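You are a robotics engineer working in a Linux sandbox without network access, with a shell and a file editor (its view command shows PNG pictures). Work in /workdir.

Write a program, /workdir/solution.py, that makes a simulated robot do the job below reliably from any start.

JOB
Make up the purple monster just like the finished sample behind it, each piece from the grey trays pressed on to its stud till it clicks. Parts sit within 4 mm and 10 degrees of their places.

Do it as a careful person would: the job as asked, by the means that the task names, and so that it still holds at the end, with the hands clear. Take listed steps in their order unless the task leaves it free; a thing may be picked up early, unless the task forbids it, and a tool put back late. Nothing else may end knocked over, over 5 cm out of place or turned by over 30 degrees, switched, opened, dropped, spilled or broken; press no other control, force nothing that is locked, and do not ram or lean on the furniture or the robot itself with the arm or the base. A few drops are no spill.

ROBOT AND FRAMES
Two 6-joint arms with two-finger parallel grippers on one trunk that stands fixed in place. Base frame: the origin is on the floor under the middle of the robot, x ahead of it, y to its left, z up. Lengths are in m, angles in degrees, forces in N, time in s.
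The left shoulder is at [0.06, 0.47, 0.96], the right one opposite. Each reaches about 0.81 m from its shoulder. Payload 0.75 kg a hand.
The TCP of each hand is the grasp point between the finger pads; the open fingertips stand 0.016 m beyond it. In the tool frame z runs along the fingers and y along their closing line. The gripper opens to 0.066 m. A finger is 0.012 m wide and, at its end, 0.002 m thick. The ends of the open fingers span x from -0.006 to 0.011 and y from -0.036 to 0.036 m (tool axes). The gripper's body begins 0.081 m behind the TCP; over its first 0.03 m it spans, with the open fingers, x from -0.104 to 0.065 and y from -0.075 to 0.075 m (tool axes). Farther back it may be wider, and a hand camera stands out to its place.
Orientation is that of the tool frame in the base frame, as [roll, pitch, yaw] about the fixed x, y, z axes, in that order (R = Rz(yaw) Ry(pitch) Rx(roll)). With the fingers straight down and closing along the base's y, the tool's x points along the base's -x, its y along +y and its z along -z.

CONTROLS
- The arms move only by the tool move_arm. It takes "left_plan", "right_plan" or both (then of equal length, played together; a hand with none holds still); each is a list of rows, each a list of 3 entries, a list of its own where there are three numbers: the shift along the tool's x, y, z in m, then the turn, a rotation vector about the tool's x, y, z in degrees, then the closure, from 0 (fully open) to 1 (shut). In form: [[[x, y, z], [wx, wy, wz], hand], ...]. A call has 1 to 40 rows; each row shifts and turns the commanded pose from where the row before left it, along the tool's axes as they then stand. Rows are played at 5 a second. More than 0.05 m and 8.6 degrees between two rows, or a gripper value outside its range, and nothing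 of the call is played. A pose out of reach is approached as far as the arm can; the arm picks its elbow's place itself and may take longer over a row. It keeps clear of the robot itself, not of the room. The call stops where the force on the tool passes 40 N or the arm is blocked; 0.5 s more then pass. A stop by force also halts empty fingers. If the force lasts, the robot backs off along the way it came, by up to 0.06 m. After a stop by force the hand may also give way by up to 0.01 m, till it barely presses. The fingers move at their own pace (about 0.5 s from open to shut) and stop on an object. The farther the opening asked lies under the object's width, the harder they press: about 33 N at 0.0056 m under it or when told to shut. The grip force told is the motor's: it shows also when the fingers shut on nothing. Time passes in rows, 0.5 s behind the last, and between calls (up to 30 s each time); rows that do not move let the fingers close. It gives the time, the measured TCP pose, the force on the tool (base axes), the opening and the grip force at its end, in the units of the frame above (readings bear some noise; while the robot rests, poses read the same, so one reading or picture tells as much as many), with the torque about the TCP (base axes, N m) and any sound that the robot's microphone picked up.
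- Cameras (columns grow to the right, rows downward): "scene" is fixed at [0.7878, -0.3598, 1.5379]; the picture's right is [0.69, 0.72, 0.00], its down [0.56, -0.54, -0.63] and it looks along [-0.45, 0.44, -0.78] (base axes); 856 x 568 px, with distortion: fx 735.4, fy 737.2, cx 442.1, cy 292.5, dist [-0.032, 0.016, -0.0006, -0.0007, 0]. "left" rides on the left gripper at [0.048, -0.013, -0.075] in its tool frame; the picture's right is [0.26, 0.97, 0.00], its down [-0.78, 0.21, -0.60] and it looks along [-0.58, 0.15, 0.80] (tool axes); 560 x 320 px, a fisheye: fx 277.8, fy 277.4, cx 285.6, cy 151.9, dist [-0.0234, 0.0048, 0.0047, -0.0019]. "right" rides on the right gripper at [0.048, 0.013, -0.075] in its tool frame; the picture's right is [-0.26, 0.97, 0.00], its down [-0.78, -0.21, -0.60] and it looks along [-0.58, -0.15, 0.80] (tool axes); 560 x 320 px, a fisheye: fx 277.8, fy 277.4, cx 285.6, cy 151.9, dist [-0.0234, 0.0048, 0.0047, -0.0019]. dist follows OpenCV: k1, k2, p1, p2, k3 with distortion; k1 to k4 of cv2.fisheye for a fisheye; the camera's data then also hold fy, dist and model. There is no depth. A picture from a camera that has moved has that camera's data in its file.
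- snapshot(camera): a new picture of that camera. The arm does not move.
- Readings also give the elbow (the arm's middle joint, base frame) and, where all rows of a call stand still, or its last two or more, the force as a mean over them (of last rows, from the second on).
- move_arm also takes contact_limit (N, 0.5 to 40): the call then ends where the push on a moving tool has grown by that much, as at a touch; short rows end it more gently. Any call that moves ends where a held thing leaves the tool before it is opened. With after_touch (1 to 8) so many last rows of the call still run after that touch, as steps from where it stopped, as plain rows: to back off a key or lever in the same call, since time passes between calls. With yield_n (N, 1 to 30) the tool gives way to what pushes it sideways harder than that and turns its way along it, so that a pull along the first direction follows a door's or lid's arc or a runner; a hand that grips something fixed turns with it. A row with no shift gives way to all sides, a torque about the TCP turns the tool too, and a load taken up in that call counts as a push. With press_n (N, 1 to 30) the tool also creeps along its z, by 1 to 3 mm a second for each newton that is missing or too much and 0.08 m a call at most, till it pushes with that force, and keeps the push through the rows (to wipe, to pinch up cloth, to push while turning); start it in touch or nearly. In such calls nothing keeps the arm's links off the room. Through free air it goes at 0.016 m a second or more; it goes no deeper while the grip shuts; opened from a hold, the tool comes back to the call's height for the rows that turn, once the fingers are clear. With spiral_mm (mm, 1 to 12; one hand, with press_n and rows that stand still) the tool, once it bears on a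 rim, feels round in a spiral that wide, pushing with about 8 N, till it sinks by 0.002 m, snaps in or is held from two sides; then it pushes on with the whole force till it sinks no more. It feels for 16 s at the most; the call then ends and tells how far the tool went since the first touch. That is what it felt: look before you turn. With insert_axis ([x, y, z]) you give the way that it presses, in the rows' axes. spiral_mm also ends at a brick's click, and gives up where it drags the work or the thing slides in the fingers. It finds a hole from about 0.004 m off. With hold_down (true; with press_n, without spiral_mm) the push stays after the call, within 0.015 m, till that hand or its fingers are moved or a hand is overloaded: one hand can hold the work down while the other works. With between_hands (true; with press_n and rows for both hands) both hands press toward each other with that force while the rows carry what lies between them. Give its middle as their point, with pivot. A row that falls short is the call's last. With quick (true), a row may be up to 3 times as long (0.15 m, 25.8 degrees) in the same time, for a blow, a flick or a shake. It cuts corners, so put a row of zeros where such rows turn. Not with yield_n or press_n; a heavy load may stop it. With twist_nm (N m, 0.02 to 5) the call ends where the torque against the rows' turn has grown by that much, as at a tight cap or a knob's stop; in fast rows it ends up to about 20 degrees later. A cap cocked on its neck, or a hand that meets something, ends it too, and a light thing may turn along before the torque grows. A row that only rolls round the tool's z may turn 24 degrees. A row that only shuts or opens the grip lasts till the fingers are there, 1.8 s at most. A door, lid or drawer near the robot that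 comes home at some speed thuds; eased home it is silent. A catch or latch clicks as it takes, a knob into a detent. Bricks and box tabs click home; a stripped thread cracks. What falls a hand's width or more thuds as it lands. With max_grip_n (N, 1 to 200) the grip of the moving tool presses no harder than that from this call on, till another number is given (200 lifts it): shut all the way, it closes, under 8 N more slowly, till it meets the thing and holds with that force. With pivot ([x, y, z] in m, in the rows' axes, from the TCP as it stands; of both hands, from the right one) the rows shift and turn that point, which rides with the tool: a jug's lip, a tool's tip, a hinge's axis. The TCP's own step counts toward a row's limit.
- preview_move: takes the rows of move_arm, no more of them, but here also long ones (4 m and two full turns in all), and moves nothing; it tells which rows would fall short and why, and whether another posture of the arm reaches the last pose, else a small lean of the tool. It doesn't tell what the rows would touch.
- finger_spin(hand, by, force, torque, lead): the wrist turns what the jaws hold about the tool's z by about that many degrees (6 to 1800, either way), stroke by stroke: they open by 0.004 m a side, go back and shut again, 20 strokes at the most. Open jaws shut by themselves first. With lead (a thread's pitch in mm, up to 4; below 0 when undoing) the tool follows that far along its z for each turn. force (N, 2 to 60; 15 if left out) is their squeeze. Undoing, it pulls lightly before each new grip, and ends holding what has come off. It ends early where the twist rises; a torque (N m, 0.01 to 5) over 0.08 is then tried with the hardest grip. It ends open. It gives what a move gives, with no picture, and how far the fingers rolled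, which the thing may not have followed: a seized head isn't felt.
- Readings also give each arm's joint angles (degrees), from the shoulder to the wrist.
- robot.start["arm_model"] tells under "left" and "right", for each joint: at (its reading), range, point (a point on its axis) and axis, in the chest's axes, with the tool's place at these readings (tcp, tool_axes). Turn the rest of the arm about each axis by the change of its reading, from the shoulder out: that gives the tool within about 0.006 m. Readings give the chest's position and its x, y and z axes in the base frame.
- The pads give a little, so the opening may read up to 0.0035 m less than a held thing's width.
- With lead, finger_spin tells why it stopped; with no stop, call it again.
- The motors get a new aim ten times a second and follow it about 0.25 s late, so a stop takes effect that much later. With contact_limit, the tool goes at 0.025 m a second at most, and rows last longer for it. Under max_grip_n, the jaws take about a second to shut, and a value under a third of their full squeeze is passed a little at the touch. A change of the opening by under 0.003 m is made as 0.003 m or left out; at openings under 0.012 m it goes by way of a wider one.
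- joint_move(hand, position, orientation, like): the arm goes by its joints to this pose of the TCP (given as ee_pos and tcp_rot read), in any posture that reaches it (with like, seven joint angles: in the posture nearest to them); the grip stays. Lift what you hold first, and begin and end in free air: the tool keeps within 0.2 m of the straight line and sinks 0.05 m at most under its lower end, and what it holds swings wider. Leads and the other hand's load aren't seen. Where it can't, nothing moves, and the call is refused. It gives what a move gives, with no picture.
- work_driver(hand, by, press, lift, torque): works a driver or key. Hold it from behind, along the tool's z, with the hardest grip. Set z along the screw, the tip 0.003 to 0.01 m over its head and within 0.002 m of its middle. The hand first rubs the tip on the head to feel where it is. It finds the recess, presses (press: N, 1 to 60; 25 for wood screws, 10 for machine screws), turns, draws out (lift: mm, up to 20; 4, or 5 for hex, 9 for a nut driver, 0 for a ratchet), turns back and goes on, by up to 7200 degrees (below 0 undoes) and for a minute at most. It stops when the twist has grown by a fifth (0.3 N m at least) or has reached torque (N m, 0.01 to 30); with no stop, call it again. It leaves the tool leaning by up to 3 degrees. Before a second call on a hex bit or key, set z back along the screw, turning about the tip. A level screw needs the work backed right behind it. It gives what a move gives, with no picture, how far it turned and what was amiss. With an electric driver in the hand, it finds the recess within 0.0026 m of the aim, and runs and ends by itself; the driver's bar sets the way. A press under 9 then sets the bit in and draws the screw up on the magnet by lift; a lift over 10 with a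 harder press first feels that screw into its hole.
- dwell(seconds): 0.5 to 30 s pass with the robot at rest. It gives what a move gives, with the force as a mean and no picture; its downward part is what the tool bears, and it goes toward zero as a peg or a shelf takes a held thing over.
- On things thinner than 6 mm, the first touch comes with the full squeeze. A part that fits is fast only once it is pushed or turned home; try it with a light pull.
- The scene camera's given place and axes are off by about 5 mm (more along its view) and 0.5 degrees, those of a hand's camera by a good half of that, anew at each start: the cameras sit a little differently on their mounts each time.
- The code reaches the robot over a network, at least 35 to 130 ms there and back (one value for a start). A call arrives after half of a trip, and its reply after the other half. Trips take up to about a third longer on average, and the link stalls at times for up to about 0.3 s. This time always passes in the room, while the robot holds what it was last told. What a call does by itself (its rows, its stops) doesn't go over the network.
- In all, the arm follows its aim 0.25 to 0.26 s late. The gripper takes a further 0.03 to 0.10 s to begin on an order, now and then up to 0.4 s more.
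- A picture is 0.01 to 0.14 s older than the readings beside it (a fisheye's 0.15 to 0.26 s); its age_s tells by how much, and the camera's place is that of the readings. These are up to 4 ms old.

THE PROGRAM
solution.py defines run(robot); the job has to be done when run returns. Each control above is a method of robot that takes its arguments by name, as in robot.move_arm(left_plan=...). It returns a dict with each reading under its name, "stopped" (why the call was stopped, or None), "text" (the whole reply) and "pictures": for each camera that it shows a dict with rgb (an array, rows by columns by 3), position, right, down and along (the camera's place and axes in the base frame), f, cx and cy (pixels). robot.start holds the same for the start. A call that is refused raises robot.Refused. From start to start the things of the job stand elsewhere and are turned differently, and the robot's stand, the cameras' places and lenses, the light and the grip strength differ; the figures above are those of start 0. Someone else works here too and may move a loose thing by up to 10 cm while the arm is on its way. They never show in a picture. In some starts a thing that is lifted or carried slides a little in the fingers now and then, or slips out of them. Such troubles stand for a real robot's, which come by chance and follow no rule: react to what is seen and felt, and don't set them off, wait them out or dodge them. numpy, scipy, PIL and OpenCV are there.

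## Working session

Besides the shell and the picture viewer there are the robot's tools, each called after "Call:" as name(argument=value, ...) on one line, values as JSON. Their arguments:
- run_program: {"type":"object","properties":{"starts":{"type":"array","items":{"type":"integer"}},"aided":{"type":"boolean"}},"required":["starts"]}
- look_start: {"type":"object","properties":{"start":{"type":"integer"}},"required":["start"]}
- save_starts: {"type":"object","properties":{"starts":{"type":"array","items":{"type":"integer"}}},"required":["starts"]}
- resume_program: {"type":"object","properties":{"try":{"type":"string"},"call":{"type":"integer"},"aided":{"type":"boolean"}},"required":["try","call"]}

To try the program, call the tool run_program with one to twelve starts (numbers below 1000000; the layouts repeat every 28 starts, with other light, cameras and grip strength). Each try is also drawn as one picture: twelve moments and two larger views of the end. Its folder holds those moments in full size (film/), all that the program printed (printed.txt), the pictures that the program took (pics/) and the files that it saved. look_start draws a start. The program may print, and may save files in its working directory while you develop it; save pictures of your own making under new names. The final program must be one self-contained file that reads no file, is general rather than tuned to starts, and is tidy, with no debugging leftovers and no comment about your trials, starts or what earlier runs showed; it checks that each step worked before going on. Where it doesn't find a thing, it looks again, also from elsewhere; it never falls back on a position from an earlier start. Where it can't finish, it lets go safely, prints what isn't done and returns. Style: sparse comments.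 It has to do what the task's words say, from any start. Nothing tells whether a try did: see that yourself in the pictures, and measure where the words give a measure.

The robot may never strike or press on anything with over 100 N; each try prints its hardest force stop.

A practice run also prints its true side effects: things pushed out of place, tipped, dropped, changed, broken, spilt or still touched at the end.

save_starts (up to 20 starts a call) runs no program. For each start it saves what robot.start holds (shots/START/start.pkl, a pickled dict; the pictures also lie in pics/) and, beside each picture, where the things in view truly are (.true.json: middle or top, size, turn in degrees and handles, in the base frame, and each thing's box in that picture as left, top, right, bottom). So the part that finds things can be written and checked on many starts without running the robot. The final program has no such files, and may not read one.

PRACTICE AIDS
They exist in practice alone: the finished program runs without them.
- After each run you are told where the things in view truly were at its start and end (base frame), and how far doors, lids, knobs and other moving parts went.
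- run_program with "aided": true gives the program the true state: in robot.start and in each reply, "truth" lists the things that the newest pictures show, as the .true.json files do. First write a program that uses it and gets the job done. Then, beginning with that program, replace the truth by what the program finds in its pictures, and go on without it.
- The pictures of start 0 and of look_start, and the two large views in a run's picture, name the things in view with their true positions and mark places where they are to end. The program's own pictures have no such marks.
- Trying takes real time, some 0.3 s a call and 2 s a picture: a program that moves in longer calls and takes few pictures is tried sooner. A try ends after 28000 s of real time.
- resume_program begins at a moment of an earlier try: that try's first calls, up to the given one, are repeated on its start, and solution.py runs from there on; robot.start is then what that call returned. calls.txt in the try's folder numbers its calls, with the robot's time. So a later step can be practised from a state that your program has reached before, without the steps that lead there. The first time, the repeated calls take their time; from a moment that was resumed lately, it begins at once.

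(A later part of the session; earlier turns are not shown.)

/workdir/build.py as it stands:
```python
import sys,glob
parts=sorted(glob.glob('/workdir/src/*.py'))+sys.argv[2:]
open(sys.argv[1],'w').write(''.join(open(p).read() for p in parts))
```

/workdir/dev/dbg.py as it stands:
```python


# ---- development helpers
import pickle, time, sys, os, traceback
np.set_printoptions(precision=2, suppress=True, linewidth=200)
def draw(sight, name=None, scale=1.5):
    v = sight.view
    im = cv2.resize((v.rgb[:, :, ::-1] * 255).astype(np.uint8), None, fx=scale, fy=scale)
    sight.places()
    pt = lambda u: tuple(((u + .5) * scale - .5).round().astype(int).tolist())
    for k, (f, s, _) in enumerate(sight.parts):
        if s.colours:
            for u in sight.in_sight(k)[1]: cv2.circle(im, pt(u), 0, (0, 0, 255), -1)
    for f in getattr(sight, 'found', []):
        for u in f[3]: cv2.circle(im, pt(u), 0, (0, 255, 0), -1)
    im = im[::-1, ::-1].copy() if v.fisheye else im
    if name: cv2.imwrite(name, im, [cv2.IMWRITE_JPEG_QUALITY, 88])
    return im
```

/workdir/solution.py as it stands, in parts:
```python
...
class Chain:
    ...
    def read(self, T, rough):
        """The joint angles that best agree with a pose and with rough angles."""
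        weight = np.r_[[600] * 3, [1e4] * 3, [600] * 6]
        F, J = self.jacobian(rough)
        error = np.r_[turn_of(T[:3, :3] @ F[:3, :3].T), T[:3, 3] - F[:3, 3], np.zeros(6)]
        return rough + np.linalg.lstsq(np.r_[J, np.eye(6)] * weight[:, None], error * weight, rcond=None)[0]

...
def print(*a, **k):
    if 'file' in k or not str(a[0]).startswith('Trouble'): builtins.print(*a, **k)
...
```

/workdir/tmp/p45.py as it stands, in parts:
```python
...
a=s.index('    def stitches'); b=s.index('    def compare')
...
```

Call:
run_program(starts=[42,109])

```text
start 42: the program ran to its end; ended at 1507 s after 728 calls; force stops 0; side effects: none; picture: runs/037_start42/film.png
truly, at the start (base frame, m): monster body middle [0.585, 0.194, 0.771], turned -5.0 degrees; monster big eye middle [0.473, -0.251, 0.766], turned -88.0 degrees; monster nose middle [0.471, -0.196, 0.762], turned -88.0 degrees; monster small eye middle [0.387, -0.084, 0.765], turned -88.0 degrees; monster belly button middle [0.389, -0.139, 0.76], turned -88.0 degrees; monster horn middle [0.512, 0.57, 0.765], turned 96.0 degrees; monster ear middle [0.467, -0.081, 0.766], turned -88.0 degrees; monster yellow-handed arm middle [0.454, 0.424, 0.764], turned -80.0 degrees; monster red-footed leg middle [0.428, 0.587, 0.767], turned -80.0 degrees; monster small eye middle [0.391, -0.194, 0.765], turned -88.0 degrees; monster belly button middle [0.393, -0.249, 0.76], turned -88.0 degrees; monster horn middle [0.528, 0.476, 0.765], turned 96.0 degrees; monster ear middle [0.469, -0.141, 0.766], turned -88.0 degrees; monster red-handed arm middle [0.436, 0.532, 0.764], turned -80.0 degrees; monster yellow-footed leg middle [0.447, 0.478, 0.767], turned -80.0 degrees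; face tray middle [0.43, -0.167, 0.755], turned -88.0 degrees
truly, at the end (base frame, m): monster body middle [0.443, 0.102, 0.771], turned 165.0 degrees; monster big eye middle [0.433, 0.063, 0.808], turned -79.0 degrees; monster nose middle [0.442, 0.096, 0.804], turned -123.0 degrees; monster small eye middle [0.468, 0.065, 0.807], turned -45.0 degrees; monster belly button middle [0.472, 0.138, 0.801], turned -105.0 degrees; monster horn middle [0.395, 0.02, 0.771], turned 165.0 degrees; monster ear middle [0.364, 0.086, 0.771], turned 75.0 degrees; monster yellow-handed arm middle [0.532, 0.095, 0.771], turned -105.0 degrees; monster red-footed leg middle [0.494, 0.195, 0.771], turned -15.0 degrees; monster small eye middle [0.403, 0.082, 0.807], turned -69.0 degrees; monster belly button middle [0.436, 0.148, 0.801], turned -15.0 degrees; monster horn middle [0.444, 0.007, 0.771], turned 165.0 degrees; monster ear middle [0.504, 0.049, 0.771], turned -105.0 degrees; monster red-handed arm middle [0.362, 0.14, 0.771], turned 75.0 degrees; monster yellow-footed leg middle [0.445, 0.208, 0.771], turned -15.0 degrees; limb tray middle [0.47, 0.507, 0.755], turned -80.0 degrees
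truly, parts that move: knitting mill crank turns from 0 (shut) to 360 (open) degrees: 0 at the start, 0 to 0 on the way, 0 at the end
All pieces are on.

start 109: the program ran to its end; ended at 1540 s after 772 calls; force stops 0; side effects: none; picture: runs/037_start109/film.png
truly, at the start (base frame, m): monster body middle [0.448, 0.295, 0.771], turned 105.0 degrees; monster big eye middle [0.48, -0.16, 0.766], turned -97.0 degrees; monster nose middle [0.487, -0.105, 0.762], turned -97.0 degrees; monster small eye middle [0.422, 0.019, 0.765], turned -97.0 degrees; monster belly button middle [0.415, -0.036, 0.76], turned -97.0 degrees; monster horn middle [0.534, 0.585, 0.765], turned 90.0 degrees; monster ear middle [0.501, 0.009, 0.766], turned -97.0 degrees; monster yellow-handed arm middle [0.463, 0.444, 0.764], turned -86.0 degrees; monster red-footed leg middle [0.452, 0.609, 0.767], turned -86.0 degrees; monster small eye middle [0.408, -0.09, 0.765], turned -97.0 degrees; monster belly button middle [0.402, -0.145, 0.76], turned -97.0 degrees; monster horn middle [0.541, 0.49, 0.765], turned 90.0 degrees; monster ear middle [0.494, -0.051, 0.766], turned -97.0 degrees; monster red-handed arm middle [0.454, 0.554, 0.764], turned -86.0 degrees; monster yellow-footed leg middle [0.46, 0.499, 0.767], turned -86.0 degrees; face tray middle [0.451, -0.07, 0.755], turned -97.0 degrees
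truly, at the end (base frame, m): monster body middle [0.421, 0.188, 0.771], turned 157.0 degrees; monster big eye middle [0.405, 0.151, 0.808], turned -103.0 degrees; monster nose middle [0.419, 0.183, 0.804], turned -75.0 degrees; monster small eye middle [0.378, 0.174, 0.807], turned -103.0 degrees; monster belly button middle [0.455, 0.22, 0.801], turned -112.0 degrees; monster horn middle [0.408, 0.094, 0.771], turned -23.0 degrees; monster ear middle [0.34, 0.184, 0.771], turned 67.0 degrees; monster yellow-handed arm middle [0.508, 0.169, 0.771], turned -113.0 degrees; monster red-footed leg middle [0.484, 0.273, 0.771], turned -23.0 degrees; monster small eye middle [0.441, 0.148, 0.807], turned 173.0 degrees; monster belly button middle [0.42, 0.235, 0.801], turned -22.0 degrees; monster horn middle [0.362, 0.113, 0.771], turned -23.0 degrees; monster ear middle [0.474, 0.127, 0.771], turned -113.0 degrees; monster red-handed arm middle [0.347, 0.238, 0.771], turned 67.0 degrees; monster yellow-footed leg middle [0.438, 0.292, 0.771], turned -23.0 degrees; limb tray middle [0.486, 0.526, 0.755], turned -86.0 degrees
All pieces are on.
```

```bash
cd /workdir && grep -n "TROUBLE\|HEARD\|STOPPED\|Traceback" runs/037_start*/log.txt; grep -A1 " handle " runs/037_start*/log.txt | grep -- "->" | cut -c1-120
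```

```text
runs/037_start109/log.txt:83:  50    TROUBLE the body is not where it was
runs/037_start109/log.txt-  24    -> [<-2 3 63 h-120 t0> 15] 0.3s
runs/037_start109/log.txt-  68    -> [<-1 2 63 h-100 t0> 9] 0.2s
runs/037_start109/log.txt- 193    -> [<2 3 63 h-60 t0> 17] 0.2s
runs/037_start109/log.txt- 296    -> [<3 7 63 h20 t0> 38] 0.3s
runs/037_start109/log.txt- 426    -> [<-2 9 63 h120 t0> 20] 0.2s
runs/037_start42/log.txt-  26    -> [<-1 5 65 h60 t24> 21] 0.3s
runs/037_start42/log.txt- 162    -> [<3 3 63 h-40 t0> 20] 0.2s
runs/037_start42/log.txt- 259    -> [<-2 3 63 h-120 t0> 20] 0.2s
runs/037_start42/log.txt- 408    -> [<-3 4 63 h-160 t0> 20] 0.3s
```

View /workdir/runs/037_start42/film.png

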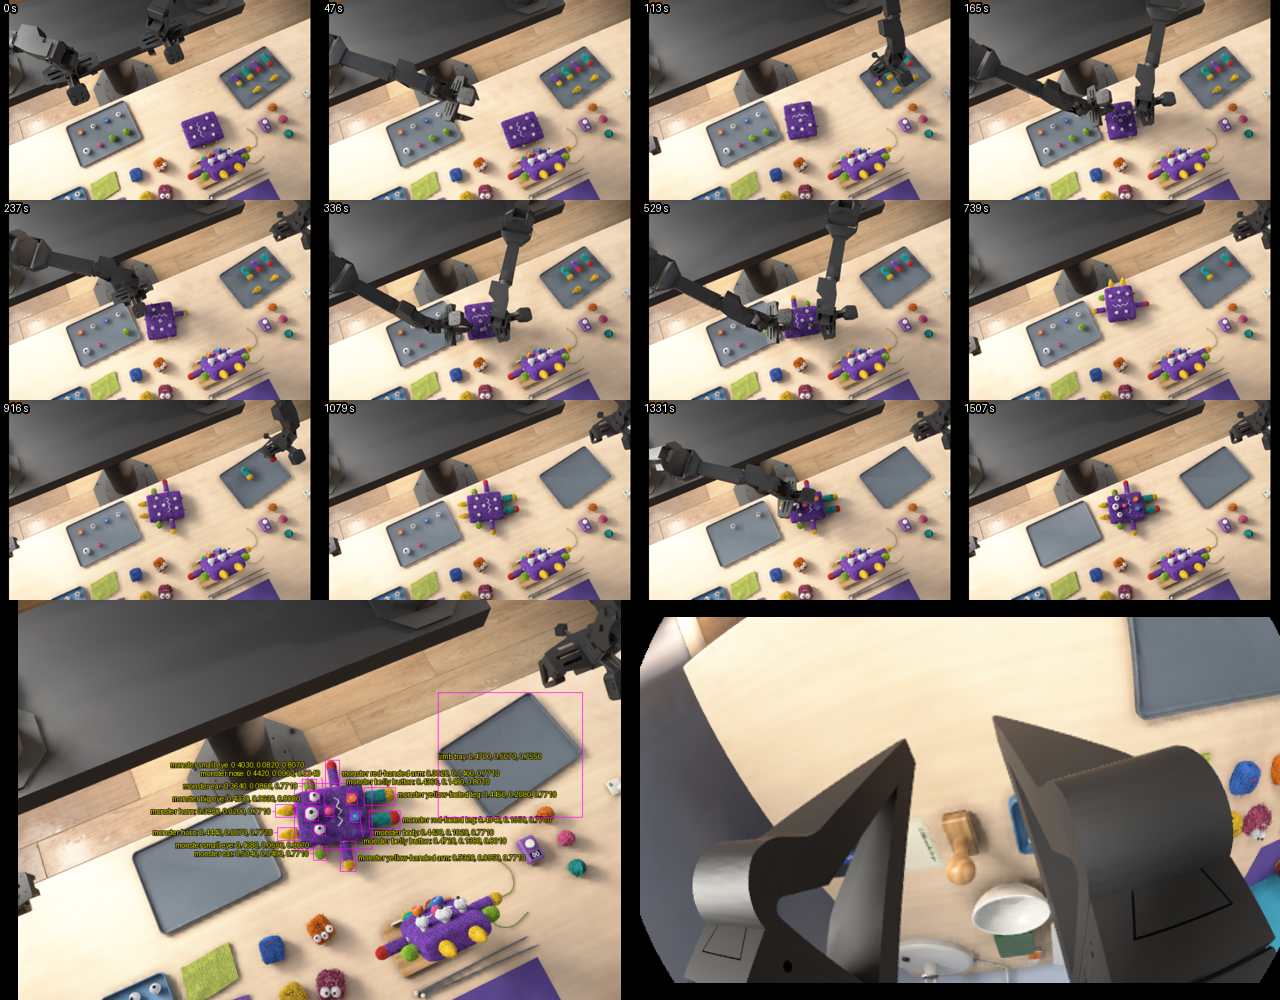

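```bash
cd /workdir && python build.py solution.py && cp solution.py old/solution_038.py && wc -l solution.py && awk 'length>120' solution.py | wc -l; grep -n "open(\|pickle\|Dev\b\|truth\|imwrite\|import " solution.py; python -m pyflakes solution.py 2>&1 | head; echo ---; grep -n "#" solution.py; echo ---; sed -n 1,40p solution.py; grep -n "print(" solution.py
```

```text
2202 solution.py
0
2:from contextlib import suppress
3:from functools import cached_property, partial
4:from itertools import combinations, product
5:from operator import itemgetter
7:import cv2
8:import numpy as np
9:from scipy.ndimage import maximum_filter1d
10:from scipy.spatial import ConvexHull
11:from scipy.spatial.distance import cdist
12:from scipy.spatial.transform import Rotation
python3.13: No module named pyflakes
---
23:# ---------------------------------------------------------------- geometry
172:# ---------------------------------------------------------------- shapes
174:# Outlines of the pieces in mm, from the socket to the far end.
195:# The stitched cross of a button stands like an x on the body.
200:# The sample: each piece's kind and colours, and its stud on the body (mm; y toward the head, z up).
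287:# ---------------------------------------------------------------- pictures
289:# hue, hue tolerance, least saturation
427:# ---------------------------------------------------------------- belief
537:# ---------------------------------------------------------------- arms
784:# ---------------------------------------------------------------- things
1009:# ---------------------------------------------------------------- sight
1069:            # An outline may as a whole look a little swollen or shifted.
1258:# ---------------------------------------------------------------- world
1262:# The front of the deck that the arms stand on, with room for a hand that is aimed deeper than it goes.
1432:# ---------------------------------------------------------------- planning
1814:# ---------------------------------------------------------------- the job
1816:# Each push aims the socket this far from home (mm) and leans on it with this force (N).
1818:# Where the socket is aimed in turn, along the line of sight and across it (mm).
---
"""Builds the purple monster from the pieces in the grey trays."""
from contextlib import suppress
from functools import cached_property, partial
from itertools import combinations, product
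from operator import itemgetter

import cv2
import numpy as np
from scipy.ndimage import maximum_filter1d
from scipy.spatial import ConvexHull
from scipy.spatial.distance import cdist
from scipy.spatial.transform import Rotation

MM = 1e-3
DEG = np.pi / 180
EX, EY, EZ = np.eye(3)
DOWN = np.diag([-1.0, 1.0, -1.0])
TABLE_Z = 0.75
TRAY_Z = 0.754
first_item = itemgetter(0)


# ---------------------------------------------------------------- geometry

def norm(v):
    return np.linalg.norm(v, axis=-1)


def unit(v):
    return v / (norm(v)[..., None] + 1e-12)


def turn(vector):
    return cv2.Rodrigues(np.asarray(vector, float))[0]


def turn_of(R):
    return Rotation.from_matrix(R[:3, :3]).as_rotvec()


2141:            print(f'Trouble: {trouble}.')
2202:    print('Not done: ' + ', '.join(left_over) if left_over else 'All pieces are on.')
```

```bash
cd /workdir && python - <<'E'
import ast,re,collections
s=open('solution.py').read(); t=ast.parse(s)
names=[n.name for n in ast.walk(t) if isinstance(n,(ast.FunctionDef,ast.ClassDef))]+[x.id for n in t.body if isinstance(n,ast.Assign) for y in n.targets for x in ast.walk(y) if isinstance(x,ast.Name)]
for n in t.body:
    if isinstance(n,(ast.Import,ast.ImportFrom)): names+=[a.asname or a.name for a in n.names]
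print('unused:',[n for n in names if len(re.findall(r'\b'+n+r'\b',s))<2])
E
```

```text
unused: []
```

Call:
run_program(starts=[124,125,126,127,128,129,130,131,132,133,134,135])

```text
start 124: the program ran to its end; ended at 1468 s after 737 calls; force stops 0; side effects: none; picture: runs/038_start124/film.png
truly, at the start (base frame, m): monster body middle [0.494, 0.3, 0.771], turned -83.0 degrees; monster big eye middle [0.522, -0.126, 0.766], turned -95.0 degrees; monster nose middle [0.527, -0.071, 0.762], turned -95.0 degrees; monster small eye middle [0.458, 0.05, 0.765], turned -95.0 degrees; monster belly button middle [0.453, -0.004, 0.76], turned -95.0 degrees; monster horn middle [0.569, 0.61, 0.765], turned 81.0 degrees; monster ear middle [0.537, 0.043, 0.766], turned -95.0 degrees; monster yellow-handed arm middle [0.476, 0.484, 0.764], turned -95.0 degrees; monster red-footed leg middle [0.493, 0.648, 0.767], turned -95.0 degrees; monster small eye middle [0.448, -0.059, 0.765], turned -95.0 degrees; monster belly button middle [0.443, -0.114, 0.76], turned -95.0 degrees; monster horn middle [0.561, 0.516, 0.765], turned 81.0 degrees; monster ear middle [0.532, -0.017, 0.766], turned -95.0 degrees; monster red-handed arm middle [0.486, 0.594, 0.764], turned -95.0 degrees; monster yellow-footed leg middle [0.483, 0.539, 0.767], turned -95.0 degrees; face tray middle [0.49, -0.038, 0.755], turned -95.0 degrees
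truly, at the end (base frame, m): monster body middle [0.455, 0.203, 0.771], turned 138.0 degrees; monster big eye middle [0.428, 0.172, 0.808], turned -27.0 degrees; monster nose middle [0.451, 0.198, 0.804], turned -60.0 degrees; monster small eye middle [0.409, 0.203, 0.807], turned -85.0 degrees; monster belly button middle [0.497, 0.221, 0.801], turned -43.0 degrees; monster horn middle [0.375, 0.15, 0.771], turned -42.0 degrees; monster ear middle [0.377, 0.224, 0.771], turned 48.0 degrees; monster yellow-handed arm middle [0.531, 0.156, 0.771], turned -132.0 degrees; monster red-footed leg middle [0.541, 0.262, 0.771], turned -42.0 degrees; monster small eye middle [0.46, 0.158, 0.807], turned -82.0 degrees; monster belly button middle [0.468, 0.247, 0.801], turned -130.0 degrees; monster horn middle [0.412, 0.117, 0.771], turned -42.0 degrees; monster ear middle [0.485, 0.128, 0.771], turned -132.0 degrees; monster red-handed arm middle [0.4, 0.273, 0.771], turned 48.0 degrees; monster yellow-footed leg middle [0.504, 0.296, 0.771], turned -42.0 degrees; limb tray middle [0.513, 0.561, 0.755], turned -95.0 degrees
All pieces are on.

start 125: the program ran to its end; ended at 1284 s after 652 calls; force stops 0; side effects: none; picture: runs/038_start125/film.png
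truly, at the start (base frame, m): monster body middle [0.437, 0.288, 0.771], turned 75.0 degrees; monster big eye middle [0.452, -0.095, 0.766], turned -87.0 degrees; monster nose middle [0.449, -0.04, 0.762], turned -87.0 degrees; monster small eye middle [0.364, 0.071, 0.765], turned -87.0 degrees; monster belly button middle [0.366, 0.016, 0.76], turned -87.0 degrees; monster horn middle [0.447, 0.658, 0.765], turned 88.0 degrees; monster ear middle [0.444, 0.074, 0.766], turned -87.0 degrees; monster yellow-handed arm middle [0.37, 0.521, 0.764], turned -88.0 degrees; monster red-footed leg middle [0.366, 0.686, 0.767], turned -88.0 degrees; monster small eye middle [0.369, -0.039, 0.765], turned -87.0 degrees; monster belly button middle [0.372, -0.094, 0.76], turned -87.0 degrees; monster horn middle [0.45, 0.563, 0.765], turned 88.0 degrees; monster ear middle [0.446, 0.014, 0.766], turned -87.0 degrees; monster red-handed arm middle [0.366, 0.631, 0.764], turned -88.0 degrees; monster yellow-footed leg middle [0.37, 0.576, 0.767], turned -88.0 degrees; face tray middle [0.408, -0.012, 0.755], turned -87.0 degrees
truly, at the end (base frame, m): monster body middle [0.362, 0.229, 0.771], turned 155.0 degrees; monster big eye middle [0.345, 0.192, 0.808], turned -95.0 degrees; monster nose middle [0.36, 0.224, 0.804], turned -49.0 degrees; monster small eye middle [0.381, 0.188, 0.807], turned -83.0 degrees; monster belly button middle [0.397, 0.26, 0.801], turned -26.0 degrees; monster horn middle [0.301, 0.156, 0.771], turned 155.0 degrees; monster ear middle [0.281, 0.227, 0.771], turned 65.0 degrees; monster yellow-handed arm middle [0.449, 0.207, 0.771], turned -115.0 degrees; monster red-footed leg middle [0.428, 0.312, 0.771], turned -25.0 degrees; monster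 small eye middle [0.319, 0.216, 0.807], turned -74.0 degrees; monster belly button middle [0.362, 0.276, 0.801], turned -113.0 degrees; monster horn middle [0.346, 0.135, 0.771], turned 155.0 degrees; monster ear middle [0.413, 0.167, 0.771], turned -115.0 degrees; monster red-handed arm middle [0.289, 0.281, 0.771], turned 65.0 degrees; monster yellow-footed leg middle [0.382, 0.333, 0.771], turned -25.0 degrees; limb tray middle [0.397, 0.602, 0.755], turned -88.0 degrees
Trouble: the body is not where it was.
All pieces are on.

start 126: the program ran to its end; ended at 1465 s after 705 calls; force stops 0; side effects: none; picture: runs/038_start126/film.png
truly, at the start (base frame, m): monster body middle [0.585, 0.194, 0.771], turned -5.0 degrees; monster big eye middle [0.473, -0.251, 0.766], turned -88.0 degrees; monster nose middle [0.471, -0.196, 0.762], turned -88.0 degrees; monster small eye middle [0.387, -0.084, 0.765], turned -88.0 degrees; monster belly button middle [0.389, -0.139, 0.76], turned -88.0 degrees; monster horn middle [0.512, 0.57, 0.765], turned 96.0 degrees; monster ear middle [0.467, -0.081, 0.766], turned -88.0 degrees; monster yellow-handed arm middle [0.454, 0.424, 0.764], turned -80.0 degrees; monster red-footed leg middle [0.428, 0.587, 0.767], turned -80.0 degrees; monster small eye middle [0.391, -0.194, 0.765], turned -88.0 degrees; monster belly button middle [0.393, -0.249, 0.76], turned -88.0 degrees; monster horn middle [0.528, 0.476, 0.765], turned 96.0 degrees; monster ear middle [0.469, -0.141, 0.766], turned -88.0 degrees; monster red-handed arm middle [0.436, 0.532, 0.764], turned -80.0 degrees; monster yellow-footed leg middle [0.447, 0.478, 0.767], turned -80.0 degrees; face tray middle [0.43, -0.167,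 0.755], turned -88.0 degrees
truly, at the end (base frame, m): monster body middle [0.416, 0.091, 0.771], turned 149.0 degrees; monster big eye middle [0.395, 0.056, 0.808], turned -60.0 degrees; monster nose middle [0.413, 0.086, 0.804], turned -83.0 degrees; monster small eye middle [0.371, 0.083, 0.807], turned -121.0 degrees; monster belly button middle [0.454, 0.117, 0.801], turned -121.0 degrees; monster horn middle [0.347, 0.025, 0.771], turned 149.0 degrees; monster ear middle [0.335, 0.097, 0.771], turned 59.0 degrees; monster yellow-handed arm middle [0.499, 0.06, 0.771], turned -121.0 degrees; monster red-footed leg middle [0.49, 0.166, 0.771], turned -31.0 degrees; monster small eye middle [0.43, 0.048, 0.807], turned -162.0 degrees; monster belly button middle [0.421, 0.137, 0.801], turned 63.0 degrees; monster horn middle [0.39, -0.001, 0.771], turned 149.0 degrees; monster ear middle [0.459, 0.023, 0.771], turned -121.0 degrees; monster red-handed arm middle [0.349, 0.15, 0.771], turned 59.0 degrees; monster yellow-footed leg middle [0.447, 0.192, 0.771], turned -31.0 degrees; limb tray middle [0.47, 0.507, 0.755], turned -80.0 degrees
truly, parts that move: row counter button slides from 0 (shut) to 4 (open) mm: -0 at the start, -0 to -0 on the way, -0 at the end; knitting mill crank turns from 0 (shut) to 360 (open) degrees: 0 at the start, 0 to 0 on the way, 0 at the end
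All pieces are on.

start 127: the program ran to its end; ended at 1416 s after 688 calls; force stops 0; side effects: none; picture: runs/038_start127/film.png
truly, at the start (base frame, m): monster body middle [0.425, 0.207, 0.771], turned 124.0 degrees; monster big eye middle [0.436, -0.127, 0.766], turned -87.0 degrees; monster nose middle [0.433, -0.072, 0.762], turned -87.0 degrees; monster small eye middle [0.347, 0.039, 0.765], turned -87.0 degrees; monster belly button middle [0.35, -0.016, 0.76], turned -87.0 degrees; monster horn middle [0.438, 0.603, 0.765], turned 84.0 degrees; monster ear middle [0.427, 0.043, 0.766], turned -87.0 degrees; monster yellow-handed arm middle [0.352, 0.471, 0.764], turned -92.0 degrees; monster red-footed leg middle [0.359, 0.636, 0.767], turned -92.0 degrees; monster small eye middle [0.353, -0.071, 0.765], turned -87.0 degrees; monster belly button middle [0.356, -0.126, 0.76], turned -87.0 degrees; monster horn middle [0.434, 0.508, 0.765], turned 84.0 degrees; monster ear middle [0.43, -0.017, 0.766], turned -87.0 degrees; monster red-handed arm middle [0.355, 0.581, 0.764], turned -92.0 degrees; monster yellow-footed leg middle [0.356, 0.526, 0.767], turned -92.0 degrees; face tray middle [0.392, -0.044, 0.755], turned -87.0 degrees
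truly, at the end (base frame, m): monster body middle [0.354, 0.198, 0.771], turned 150.0 degrees; monster big eye middle [0.334, 0.163, 0.808], turned -97.0 degrees; monster nose middle [0.351, 0.193, 0.804], turned -62.0 degrees; monster small eye middle [0.31, 0.189, 0.807], turned -81.0 degrees; monster belly button middle [0.391, 0.225, 0.801], turned -34.0 degrees; monster horn middle [0.286, 0.131, 0.771], turned 150.0 degrees; monster ear middle [0.273, 0.203, 0.771], turned 60.0 degrees; monster yellow-handed arm middle [0.438, 0.168, 0.771], turned -120.0 degrees; monster red-footed leg middle [0.427, 0.274, 0.771], turned -30.0 degrees; monster small eye middle [0.368, 0.155, 0.807], turned -72.0 degrees; monster belly button middle [0.359, 0.244, 0.801], turned -29.0 degrees; monster horn middle [0.33, 0.106, 0.771], turned 150.0 degrees; monster ear middle [0.399, 0.131, 0.771], turned -120.0 degrees; monster red-handed arm middle [0.286, 0.256, 0.771], turned 60.0 degrees; monster yellow-footed leg middle [0.383, 0.299, 0.771], turned -30.0 degrees; limb tray middle [0.384, 0.55, 0.755], turned -92.0 degrees
All pieces are on.

start 128: the program ran to its end; ended at 1247 s after 625 calls; force stops 0; side effects: none; picture: runs/038_start128/film.png
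truly, at the start (base frame, m): monster body middle [0.355, 0.272, 0.771], turned 37.0 degrees; monster big eye middle [0.4, -0.074, 0.766], turned -92.0 degrees; monster nose middle [0.401, -0.019, 0.762], turned -92.0 degrees; monster small eye middle [0.324, 0.098, 0.765], turned -92.0 degrees; monster belly button middle [0.323, 0.043, 0.76], turned -92.0 degrees; monster horn middle [0.386, 0.667, 0.765], turned 90.0 degrees; monster ear middle [0.404, 0.096, 0.766], turned -92.0 degrees; monster yellow-handed arm middle [0.314, 0.527, 0.764], turned -86.0 degrees; monster red-footed leg middle [0.304, 0.692, 0.767], turned -86.0 degrees; monster small eye middle [0.321, -0.012, 0.765], turned -92.0 degrees; monster belly button middle [0.32, -0.067, 0.76], turned -92.0 degrees; monster horn middle [0.392, 0.572, 0.765], turned 90.0 degrees; monster ear middle [0.403, 0.036, 0.766], turned -92.0 degrees; monster red-handed arm middle [0.306, 0.637, 0.764], turned -86.0 degrees; monster yellow-footed leg middle [0.312, 0.582, 0.767], turned -86.0 degrees; face tray middle [0.362, 0.012, 0.755], turned -92.0 degrees
truly, at the end (base frame, m): monster body middle [0.313, 0.262, 0.771], turned 151.0 degrees; monster big eye middle [0.293, 0.226, 0.808], turned -109.0 degrees; monster nose middle [0.31, 0.257, 0.804], turned -82.0 degrees; monster belly button middle [0.35, 0.29, 0.801], turned -119.0 degrees; monster horn middle [0.29, 0.169, 0.771], turned -29.0 degrees; monster ear middle [0.232, 0.266, 0.771], turned 61.0 degrees; monster yellow-handed arm middle [0.397, 0.234, 0.771], turned -119.0 degrees; monster red-footed leg middle [0.384, 0.34, 0.771], turned -29.0 degrees; monster small eye middle [0.328, 0.219, 0.807], turned -76.0 degrees; monster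 horn middle [0.246, 0.193, 0.771], turned -29.0 degrees; monster ear middle [0.358, 0.196, 0.771], turned -119.0 degrees; monster red-handed arm middle [0.244, 0.319, 0.771], turned 61.0 degrees; monster yellow-footed leg middle [0.34, 0.364, 0.771], turned -29.0 degrees; limb tray middle [0.338, 0.609, 0.755], turned -86.0 degrees; rubber stamp middle [0.525, -0.4, 0.789], turned 0.0 degrees; yarn oddment middle [0.52, 0.6, 0.766], turned -90.0 degrees
truly, parts that move: ink pad lid turns from 0 (shut) to 178 (open) degrees: -0 at the start, -0 to -0 on the way, -0 at the end
All pieces are on.

start 129: the program ran to its end; ended at 1497 s after 736 calls; force stops 0; side effects: none; picture: runs/038_start129/film.png
truly, at the start (base frame, m): monster body middle [0.478, 0.106, 0.771], turned -127.0 degrees; monster big eye middle [0.479, -0.22, 0.766], turned -94.0 degrees; monster nose middle [0.483, -0.166, 0.762], turned -94.0 degrees; monster small eye middle [0.411, -0.045, 0.765], turned -94.0 degrees; monster belly button middle [0.407, -0.1, 0.76], turned -94.0 degrees; monster horn middle [0.501, 0.559, 0.765], turned 89.0 degrees; monster ear middle [0.491, -0.051, 0.766], turned -94.0 degrees; monster yellow-handed arm middle [0.427, 0.42, 0.764], turned -87.0 degrees; monster red-footed leg middle [0.42, 0.585, 0.767], turned -87.0 degrees; monster small eye middle [0.404, -0.155, 0.765], turned -94.0 degrees; monster belly button middle [0.4, -0.21, 0.76], turned -94.0 degrees; monster horn middle [0.507, 0.464, 0.765], turned 89.0 degrees; monster ear middle [0.487, -0.111, 0.766], turned -94.0 degrees; monster red-handed arm middle [0.421, 0.53, 0.764], turned -87.0 degrees; monster yellow-footed leg middle [0.426, 0.475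, 0.767], turned -87.0 degrees; face tray middle [0.445, -0.133, 0.755], turned -94.0 degrees
truly, at the end (base frame, m): monster body middle [0.409, 0.133, 0.771], turned 164.0 degrees; monster big eye middle [0.398, 0.093, 0.808], turned -67.0 degrees; monster nose middle [0.408, 0.127, 0.804], turned -115.0 degrees; monster small eye middle [0.368, 0.113, 0.807], turned -89.0 degrees; monster belly button middle [0.439, 0.168, 0.801], turned -105.0 degrees; monster horn middle [0.36, 0.051, 0.771], turned -16.0 degrees; monster ear middle [0.33, 0.118, 0.771], turned 74.0 degrees; monster yellow-handed arm middle [0.498, 0.125, 0.771], turned -106.0 degrees; monster red-footed leg middle [0.461, 0.225, 0.771], turned -16.0 degrees; monster small eye middle [0.434, 0.095, 0.807], turned -150.0 degrees; monster belly button middle [0.402, 0.178, 0.801], turned -105.0 degrees; monster horn middle [0.408, 0.037, 0.771], turned 164.0 degrees; monster ear middle [0.469, 0.079, 0.771], turned -106.0 degrees; monster red-handed arm middle [0.329, 0.172, 0.771], turned 74.0 degrees; monster yellow-footed leg middle [0.413, 0.238, 0.771], turned -16.0 degrees; limb tray middle [0.453, 0.501, 0.755], turned -87.0 degrees
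Trouble: the body is not where it was.
All pieces are on.

start 130: the program ran to its end; ended at 1310 s after 652 calls; force stops 0; side effects: none; picture: runs/038_start130/film.png
truly, at the start (base frame, m): monster body middle [0.339, 0.208, 0.771], turned 147.0 degrees; monster big eye middle [0.375, -0.16, 0.766], turned -95.0 degrees; monster nose middle [0.38, -0.105, 0.762], turned -95.0 degrees; monster small eye middle [0.311, 0.017, 0.765], turned -95.0 degrees; monster belly button middle [0.306, -0.038, 0.76], turned -95.0 degrees; monster horn middle [0.43, 0.583, 0.765], turned 89.0 degrees; monster ear middle [0.39, 0.01, 0.766], turned -95.0 degrees; monster yellow-handed arm middle [0.357, 0.444, 0.764], turned -87.0 degrees; monster red-footed leg middle [0.349, 0.609, 0.767], turned -87.0 degrees; monster small eye middle [0.301, -0.093, 0.765], turned -95.0 degrees; monster belly button middle [0.296, -0.148, 0.76], turned -95.0 degrees; monster horn middle [0.436, 0.488, 0.765], turned 89.0 degrees; monster ear middle [0.385, -0.05, 0.766], turned -95.0 degrees; monster red-handed arm middle [0.35, 0.554, 0.764], turned -87.0 degrees; monster yellow-footed leg middle [0.355, 0.499, 0.767], turned -87.0 degrees; face tray middle [0.343, -0.071, 0.755], turned -95.0 degrees
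truly, at the end (base frame, m): monster body middle [0.316, 0.189, 0.771], turned 61.0 degrees; monster big eye middle [0.281, 0.209, 0.808], turned -70.0 degrees; monster nose middle [0.311, 0.192, 0.804], turned -71.0 degrees; monster small eye middle [0.307, 0.233, 0.807], turned -37.0 degrees; monster horn middle [0.224, 0.212, 0.771], turned 61.0 degrees; monster ear middle [0.32, 0.27, 0.771], turned -29.0 degrees; monster yellow-handed arm middle [0.288, 0.104, 0.771], turned 151.0 degrees; monster belly button middle [0.362, 0.185, 0.801], turned -119.0 degrees; monster horn middle [0.248, 0.256, 0.771], turned -119.0 degrees; monster ear middle [0.25, 0.143, 0.771], turned 151.0 degrees; monster red-handed arm middle [0.373, 0.258, 0.771], turned -29.0 degrees; monster yellow-footed leg middle [0.418, 0.161, 0.771], turned -119.0 degrees; limb tray middle [0.381, 0.525, 0.755], turned -87.0 degrees; rubber stamp middle [0.525, -0.45, 0.789], turned 0.0 degrees; yarn oddment middle [0.52, 0.55, 0.766], turned -90.0 degrees; counter reset button middle [0.513, 0.774, 0.913], slid to -0.0 (shut 0.0, open 0.004)
truly, parts that move: counter reset button slides from 0 (shut) to 4 (open) mm: -0 at the start, -0 to -0 on the way, -0 at the end
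Trouble: the red-handed arm is not where it was.
Trouble: no hand can take the red-handed arm.
Trouble: no hand can take the red-handed arm.
Trouble: no hand can take the red-handed arm.
All pieces are on.

start 131: the program ran to its end; ended at 1317 s after 648 calls; force stops 0; side effects: none; picture: runs/038_start131/film.png
truly, at the start (base frame, m): monster body middle [0.534, 0.317, 0.771], turned 78.0 degrees; monster big eye middle [0.489, -0.113, 0.766], turned -98.0 degrees; monster nose middle [0.498, -0.059, 0.762], turned -98.0 degrees; monster small eye middle [0.435, 0.067, 0.765], turned -98.0 degrees; monster belly button middle [0.427, 0.012, 0.76], turned -98.0 degrees; monster horn middle [0.534, 0.681, 0.765], turned 88.0 degrees; monster ear middle [0.514, 0.055, 0.766], turned -98.0 degrees; monster yellow-handed arm middle [0.456, 0.545, 0.764], turned -89.0 degrees; monster red-footed leg middle [0.454, 0.71, 0.767], turned -89.0 degrees; monster small eye middle [0.419, -0.042, 0.765], turned -98.0 degrees; monster belly button middle [0.411, -0.097, 0.76], turned -98.0 degrees; monster horn middle [0.536, 0.586, 0.765], turned 88.0 degrees; monster ear middle [0.506, -0.005, 0.766], turned -98.0 degrees; monster red-handed arm middle [0.453, 0.655, 0.764], turned -89.0 degrees; monster yellow-footed leg middle [0.457, 0.6, 0.767], turned -89.0 degrees; face tray middle [0.462, -0.023, 0.755], turned -98.0 degrees
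truly, at the end (base frame, m): monster body middle [0.426, 0.215, 0.771], turned 140.0 degrees; monster big eye middle [0.399, 0.184, 0.808], turned -119.0 degrees; monster nose middle [0.422, 0.211, 0.804], turned -126.0 degrees; monster small eye middle [0.38, 0.214, 0.807], turned -90.0 degrees; monster belly button middle [0.467, 0.235, 0.801], turned -40.0 degrees; monster horn middle [0.347, 0.161, 0.771], turned 140.0 degrees; monster ear middle [0.347, 0.234, 0.771], turned 50.0 degrees; monster yellow-handed arm middle [0.503, 0.171, 0.771], turned -130.0 degrees; monster red-footed leg middle [0.51, 0.277, 0.771], turned -40.0 degrees; monster small eye middle [0.432, 0.17, 0.807], turned -83.0 degrees; monster belly button middle [0.438, 0.26, 0.801], turned -128.0 degrees; monster horn middle [0.385, 0.128, 0.771], turned 140.0 degrees; monster ear middle [0.458, 0.141, 0.771], turned -130.0 degrees; monster red-handed arm middle [0.369, 0.284, 0.771], turned 50.0 degrees; monster yellow-footed leg middle [0.472, 0.31, 0.771], turned -40.0 degrees; limb tray middle [0.483, 0.625, 0.755], turned -89.0 degrees
truly, parts that move: counter reset button slides from 0 (shut) to 4 (open) mm: -0 at the start, -0 to -0 on the way, -0 at the end
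All pieces are on.

start 132: the program ran to its end; ended at 1499 s after 710 calls; force stops 0; side effects: none; picture: runs/038_start132/film.png
truly, at the start (base frame, m): monster body middle [0.41, 0.211, 0.771], turned 38.0 degrees; monster big eye middle [0.395, -0.204, 0.766], turned -97.0 degrees; monster nose middle [0.401, -0.15, 0.762], turned -97.0 degrees; monster small eye middle [0.335, -0.026, 0.765], turned -97.0 degrees; monster belly button middle [0.328, -0.081, 0.76], turned -97.0 degrees; monster horn middle [0.44, 0.576, 0.765], turned 85.0 degrees; monster ear middle [0.414, -0.035, 0.766], turned -97.0 degrees; monster yellow-handed arm middle [0.355, 0.443, 0.764], turned -91.0 degrees; monster red-footed leg middle [0.361, 0.608, 0.767], turned -91.0 degrees; monster small eye middle [0.322, -0.135, 0.765], turned -97.0 degrees; monster belly button middle [0.316, -0.19, 0.76], turned -97.0 degrees; monster horn middle [0.438, 0.481, 0.765], turned 85.0 degrees; monster ear middle [0.407, -0.095, 0.766], turned -97.0 degrees; monster red-handed arm middle [0.358, 0.553, 0.764], turned -91.0 degrees; monster yellow-footed leg middle [0.358, 0.498, 0.767], turned -91.0 degrees; face tray middle [0.365, -0.115, 0.755], turned -97.0 degrees
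truly, at the end (base frame, m): monster body middle [0.339, 0.151, 0.771], turned 162.0 degrees; monster big eye middle [0.326, 0.112, 0.808], turned -142.0 degrees; monster nose middle [0.337, 0.145, 0.804], turned -70.0 degrees; monster small eye middle [0.297, 0.133, 0.807], turned -94.0 degrees; monster belly button middle [0.37, 0.184, 0.801], turned -125.0 degrees; monster horn middle [0.286, 0.071, 0.771], turned 162.0 degrees; monster ear middle [0.259, 0.139, 0.771], turned 72.0 degrees; monster yellow-handed arm middle [0.427, 0.138, 0.771], turned -108.0 degrees; monster red-footed leg middle [0.395, 0.24, 0.771], turned -18.0 degrees; monster small eye middle [0.362, 0.111, 0.807], turned -92.0 degrees; monster belly button middle [0.334, 0.196, 0.801], turned -19.0 degrees; monster horn middle [0.334, 0.055, 0.771], turned 162.0 degrees; monster ear middle [0.396, 0.094, 0.771], turned -108.0 degrees; monster red-handed arm middle [0.261, 0.193, 0.771], turned 72.0 degrees; monster yellow-footed leg middle [0.347, 0.256, 0.771], turned -18.0 degrees; limb tray middle [0.386, 0.522, 0.755], turned -91.0 degrees
Trouble: the left arm stopped: stopped in row 9 (left hand): the held thing left the tool; the commanded pose is now the measured one.
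All pieces are on.

start 133: the program ran to its end; ended at 1567 s after 729 calls; force stops 0; side effects: none; picture: runs/038_start133/film.png
truly, at the start (base frame, m): monster body middle [0.34, 0.069, 0.771], turned -20.0 degrees; monster big eye middle [0.324, -0.309, 0.766], turned -89.0 degrees; monster nose middle [0.323, -0.254, 0.762], turned -89.0 degrees; monster small eye middle [0.24, -0.141, 0.765], turned -89.0 degrees; monster belly button middle [0.242, -0.196, 0.76], turned -89.0 degrees; monster horn middle [0.333, 0.485, 0.765], turned 88.0 degrees; monster ear middle [0.32, -0.139, 0.766], turned -89.0 degrees; monster yellow-handed arm middle [0.255, 0.349, 0.764], turned -89.0 degrees; monster red-footed leg middle [0.253, 0.514, 0.767], turned -89.0 degrees; monster small eye middle [0.243, -0.251, 0.765], turned -89.0 degrees; monster belly button middle [0.244, -0.306, 0.76], turned -89.0 degrees; monster horn middle [0.335, 0.39, 0.765], turned 88.0 degrees; monster ear middle [0.322, -0.199, 0.766], turned -89.0 degrees; monster red-handed arm middle [0.252, 0.459, 0.764], turned -89.0 degrees; monster yellow-footed leg middle [0.255, 0.404, 0.767], turned -89.0 degrees; three-eyed monster topper middle [0.488, -0.061, 0.771], turned -76.0 degrees
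truly, at the end (base frame, m): monster body middle [0.311, 0.14, 0.771], turned 161.0 degrees; monster big eye middle [0.298, 0.101, 0.808], turned -22.0 degrees; monster nose middle [0.309, 0.134, 0.804], turned -2.0 degrees; monster small eye middle [0.269, 0.123, 0.807], turned -165.0 degrees; monster belly button middle [0.343, 0.173, 0.801], turned 161.0 degrees; monster horn middle [0.304, 0.045, 0.771], turned -19.0 degrees; monster ear middle [0.231, 0.13, 0.771], turned 71.0 degrees; monster yellow-handed arm middle [0.399, 0.126, 0.771], turned -109.0 degrees; monster red-footed leg middle [0.369, 0.228, 0.771], turned -19.0 degrees; monster small eye middle [0.333, 0.1, 0.807], turned 114.0 degrees; monster belly button middle [0.307, 0.186, 0.801], turned 160.0 degrees; monster horn middle [0.257, 0.061, 0.771], turned 161.0 degrees; monster ear middle [0.367, 0.082, 0.771], turned -109.0 degrees; monster red-handed arm middle [0.234, 0.184, 0.771], turned 71.0 degrees; monster yellow-footed leg middle [0.322, 0.245, 0.771], turned -19.0 degrees; limb tray middle [0.282, 0.429, 0.755], turned -89.0 degrees
truly, parts that move: knitting mill crank turns from 0 (shut) to 360 (open) degrees: 0 at the start, 0 to 0 on the way, 0 at the end; row counter button slides from 0 (shut) to 4 (open) mm: -0 at the start, -0 to -0 on the way, -0 at the end
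Trouble: the body is not where it was.
All pieces are on.

start 134: the program ran to its end; ended at 1471 s after 720 calls; force stops 0; side effects: none; picture: runs/038_start134/film.png
truly, at the start (base frame, m): monster body middle [0.349, 0.189, 0.771], turned 152.0 degrees; monster big eye middle [0.383, -0.288, 0.766], turned -100.0 degrees; monster nose middle [0.393, -0.233, 0.762], turned -100.0 degrees; monster small eye middle [0.334, -0.106, 0.765], turned -100.0 degrees; monster belly button middle [0.325, -0.16, 0.76], turned -100.0 degrees; monster horn middle [0.388, 0.518, 0.765], turned 94.0 degrees; monster ear middle [0.413, -0.12, 0.766], turned -100.0 degrees; monster yellow-handed arm middle [0.325, 0.374, 0.764], turned -82.0 degrees; monster red-footed leg middle [0.306, 0.538, 0.767], turned -82.0 degrees; monster small eye middle [0.315, -0.214, 0.765], turned -100.0 degrees; monster belly button middle [0.305, -0.269, 0.76], turned -100.0 degrees; monster horn middle [0.401, 0.424, 0.765], turned 94.0 degrees; monster ear middle [0.403, -0.179, 0.766], turned -100.0 degrees; monster red-handed arm middle [0.311, 0.483, 0.764], turned -82.0 degrees; monster yellow-footed leg middle [0.32, 0.429, 0.767], turned -82.0 degrees; face tray middle [0.359, -0.197, 0.755], turned -100.0 degrees
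truly, at the end (base frame, m): monster body middle [0.355, 0.135, 0.771], turned 166.0 degrees; monster big eye middle [0.345, 0.095, 0.808], turned -133.0 degrees; monster nose middle [0.353, 0.129, 0.804], turned -54.0 degrees; monster small eye middle [0.315, 0.114, 0.807], turned -93.0 degrees; monster belly button middle [0.383, 0.172, 0.801], turned -103.0 degrees; monster horn middle [0.309, 0.051, 0.771], turned 166.0 degrees; monster ear middle [0.276, 0.117, 0.771], turned 76.0 degrees; monster yellow-handed arm middle [0.444, 0.13, 0.771], turned -104.0 degrees; monster red-footed leg middle [0.403, 0.229, 0.771], turned -14.0 degrees; monster small eye middle [0.381, 0.098, 0.807], turned -36.0 degrees; monster belly button middle [0.346, 0.181, 0.801], turned -11.0 degrees; monster horn middle [0.357, 0.04, 0.771], turned -14.0 degrees; monster ear middle [0.417, 0.083, 0.771], turned -104.0 degrees; monster red-handed arm middle [0.273, 0.171, 0.771], turned 76.0 degrees; monster yellow-footed leg middle [0.354, 0.241, 0.771], turned -14.0 degrees; limb tray middle [0.344, 0.457, 0.755], turned -82.0 degrees
truly, parts that move: row counter button slides from 0 (shut) to 4 (open) mm: -0 at the start, -0 to -0 on the way, -0 at the end
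Trouble: the fingers missed the second ear.
All pieces are on.

start 135: the program ran to its end; ended at 1473 s after 710 calls; force stops 0; side effects: none; picture: runs/038_start135/film.png
truly, at the start (base frame, m): monster body middle [0.406, 0.2, 0.771], turned 57.0 degrees; monster big eye middle [0.349, -0.131, 0.766], turned -83.0 degrees; monster nose middle [0.342, -0.077, 0.762], turned -83.0 degrees; monster small eye middle [0.248, 0.027, 0.765], turned -83.0 degrees; monster belly button middle [0.255, -0.028, 0.76], turned -83.0 degrees; monster horn middle [0.363, 0.564, 0.765], turned 88.0 degrees; monster ear middle [0.327, 0.037, 0.766], turned -83.0 degrees; monster yellow-handed arm middle [0.285, 0.427, 0.764], turned -89.0 degrees; monster red-footed leg middle [0.282, 0.592, 0.767], turned -89.0 degrees; monster small eye middle [0.262, -0.082, 0.765], turned -83.0 degrees; monster belly button middle [0.269, -0.137, 0.76], turned -83.0 degrees; monster horn middle [0.365, 0.469, 0.765], turned 88.0 degrees; monster ear middle [0.335, -0.022, 0.766], turned -83.0 degrees; monster red-handed arm middle [0.282, 0.537, 0.764], turned -89.0 degrees; monster yellow-footed leg middle [0.285, 0.482, 0.767], turned -89.0 degrees; face tray middle [0.299, -0.052, 0.755], turned -83.0 degrees
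truly, at the end (base frame, m): monster body middle [0.31, 0.203, 0.771], turned 161.0 degrees; monster big eye middle [0.297, 0.164, 0.808], turned -64.0 degrees; monster nose middle [0.308, 0.197, 0.804], turned -40.0 degrees; monster small eye middle [0.268, 0.185, 0.807], turned -101.0 degrees; monster belly button middle [0.342, 0.236, 0.801], turned 100.0 degrees; monster horn middle [0.303, 0.107, 0.771], turned -19.0 degrees; monster ear middle [0.23, 0.192, 0.771], turned 71.0 degrees; monster yellow-handed arm middle [0.285, 0.427, 0.764], turned -89.0 degrees; monster red-footed leg middle [0.367, 0.291, 0.771], turned -19.0 degrees; monster small eye middle [0.332, 0.163, 0.807], turned -107.0 degrees; monster belly button middle [0.306, 0.249, 0.801], turned -2.0 degrees; monster horn middle [0.256, 0.124, 0.771], turned 161.0 degrees; monster ear middle [0.366, 0.145, 0.771], turned -109.0 degrees; monster red-handed arm middle [0.232, 0.247, 0.771], turned 71.0 degrees; monster yellow-footed leg middle [0.267, 0.457, 0.767], turned -89.0 degrees; limb tray middle [0.312, 0.508, 0.755], turned -89.0 degrees
Trouble: no hand can take the yellow-handed arm.
Trouble: no hand can take the yellow-handed arm.
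Trouble: no hand can take the yellow-handed arm.
Trouble: no hand can take the yellow-handed arm.
Trouble: no hand can take the yellow-footed leg.
Trouble: no hand can take the yellow-footed leg.
Trouble: no hand can take the yellow-footed leg.
Trouble: no hand can take the yellow-footed leg.
Trouble: no hand can take the yellow-handed arm.
Trouble: no hand can take the yellow-handed arm.
Trouble: no hand can take the yellow-handed arm.
Trouble: no hand can take the yellow-handed arm.
Trouble: no hand can take the yellow-footed leg.
Trouble: no hand can take the yellow-footed leg.
Trouble: no hand can take the yellow-footed leg.
Trouble: no hand can take the yellow-footed leg.
Trouble: no hand can take the yellow-handed arm.
Trouble: no hand can take the yellow-handed arm.
Trouble: no hand can take the yellow-handed arm.
Trouble: no hand can take the yellow-handed arm.
Trouble: no hand can take the yellow-footed leg.
Trouble: no hand can take the yellow-footed leg.
Trouble: no hand can take the yellow-footed leg.
Trouble: no hand can take the yellow-footed leg.
Not done: yellow-handed arm, yellow-footed leg
```

View /workdir/runs/038_start135/film.png

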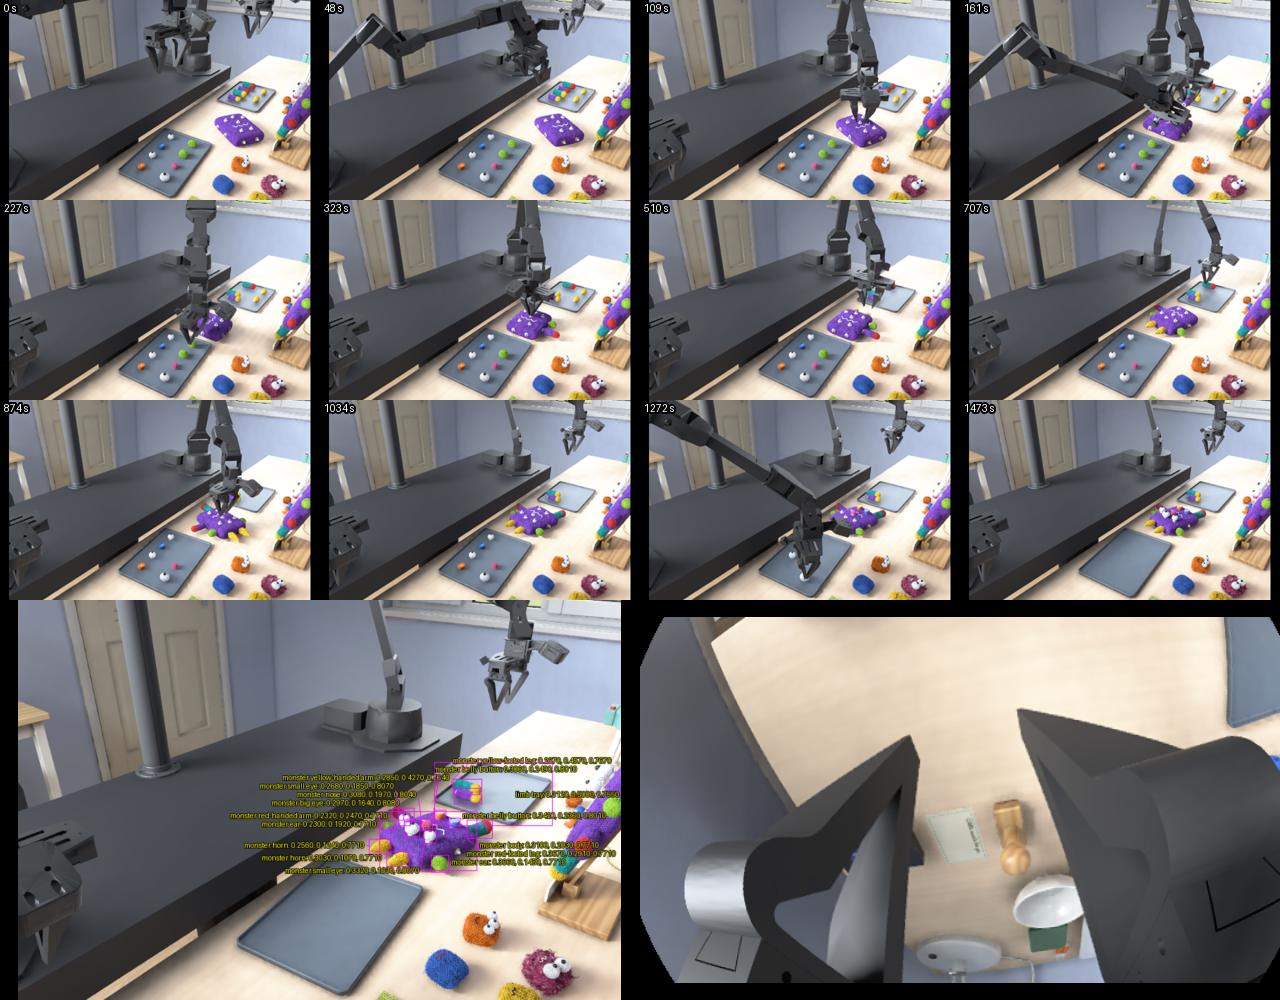

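```bash
cd /workdir; for s in 128 130 132 135; do ls runs/038_start$s/pics | grep png | tail -3; ls runs/038_start$s/film | tail -3; done; python build.py solution.py dev/dbg.py dev/log.py
```

```text
673_left.png
675_left.png
677_left.png
09_932s.png
10_1098s.png
11_1247s.png
700_left.png
702_left.png
704_left.png
09_966s.png
10_1136s.png
11_1310s.png
762_left.png
764_left.png
766_left.png
09_1078s.png
10_1327s.png
11_1499s.png
761_left.png
763_left.png
765_left.png
09_1034s.png
10_1272s.png
11_1473s.png
```

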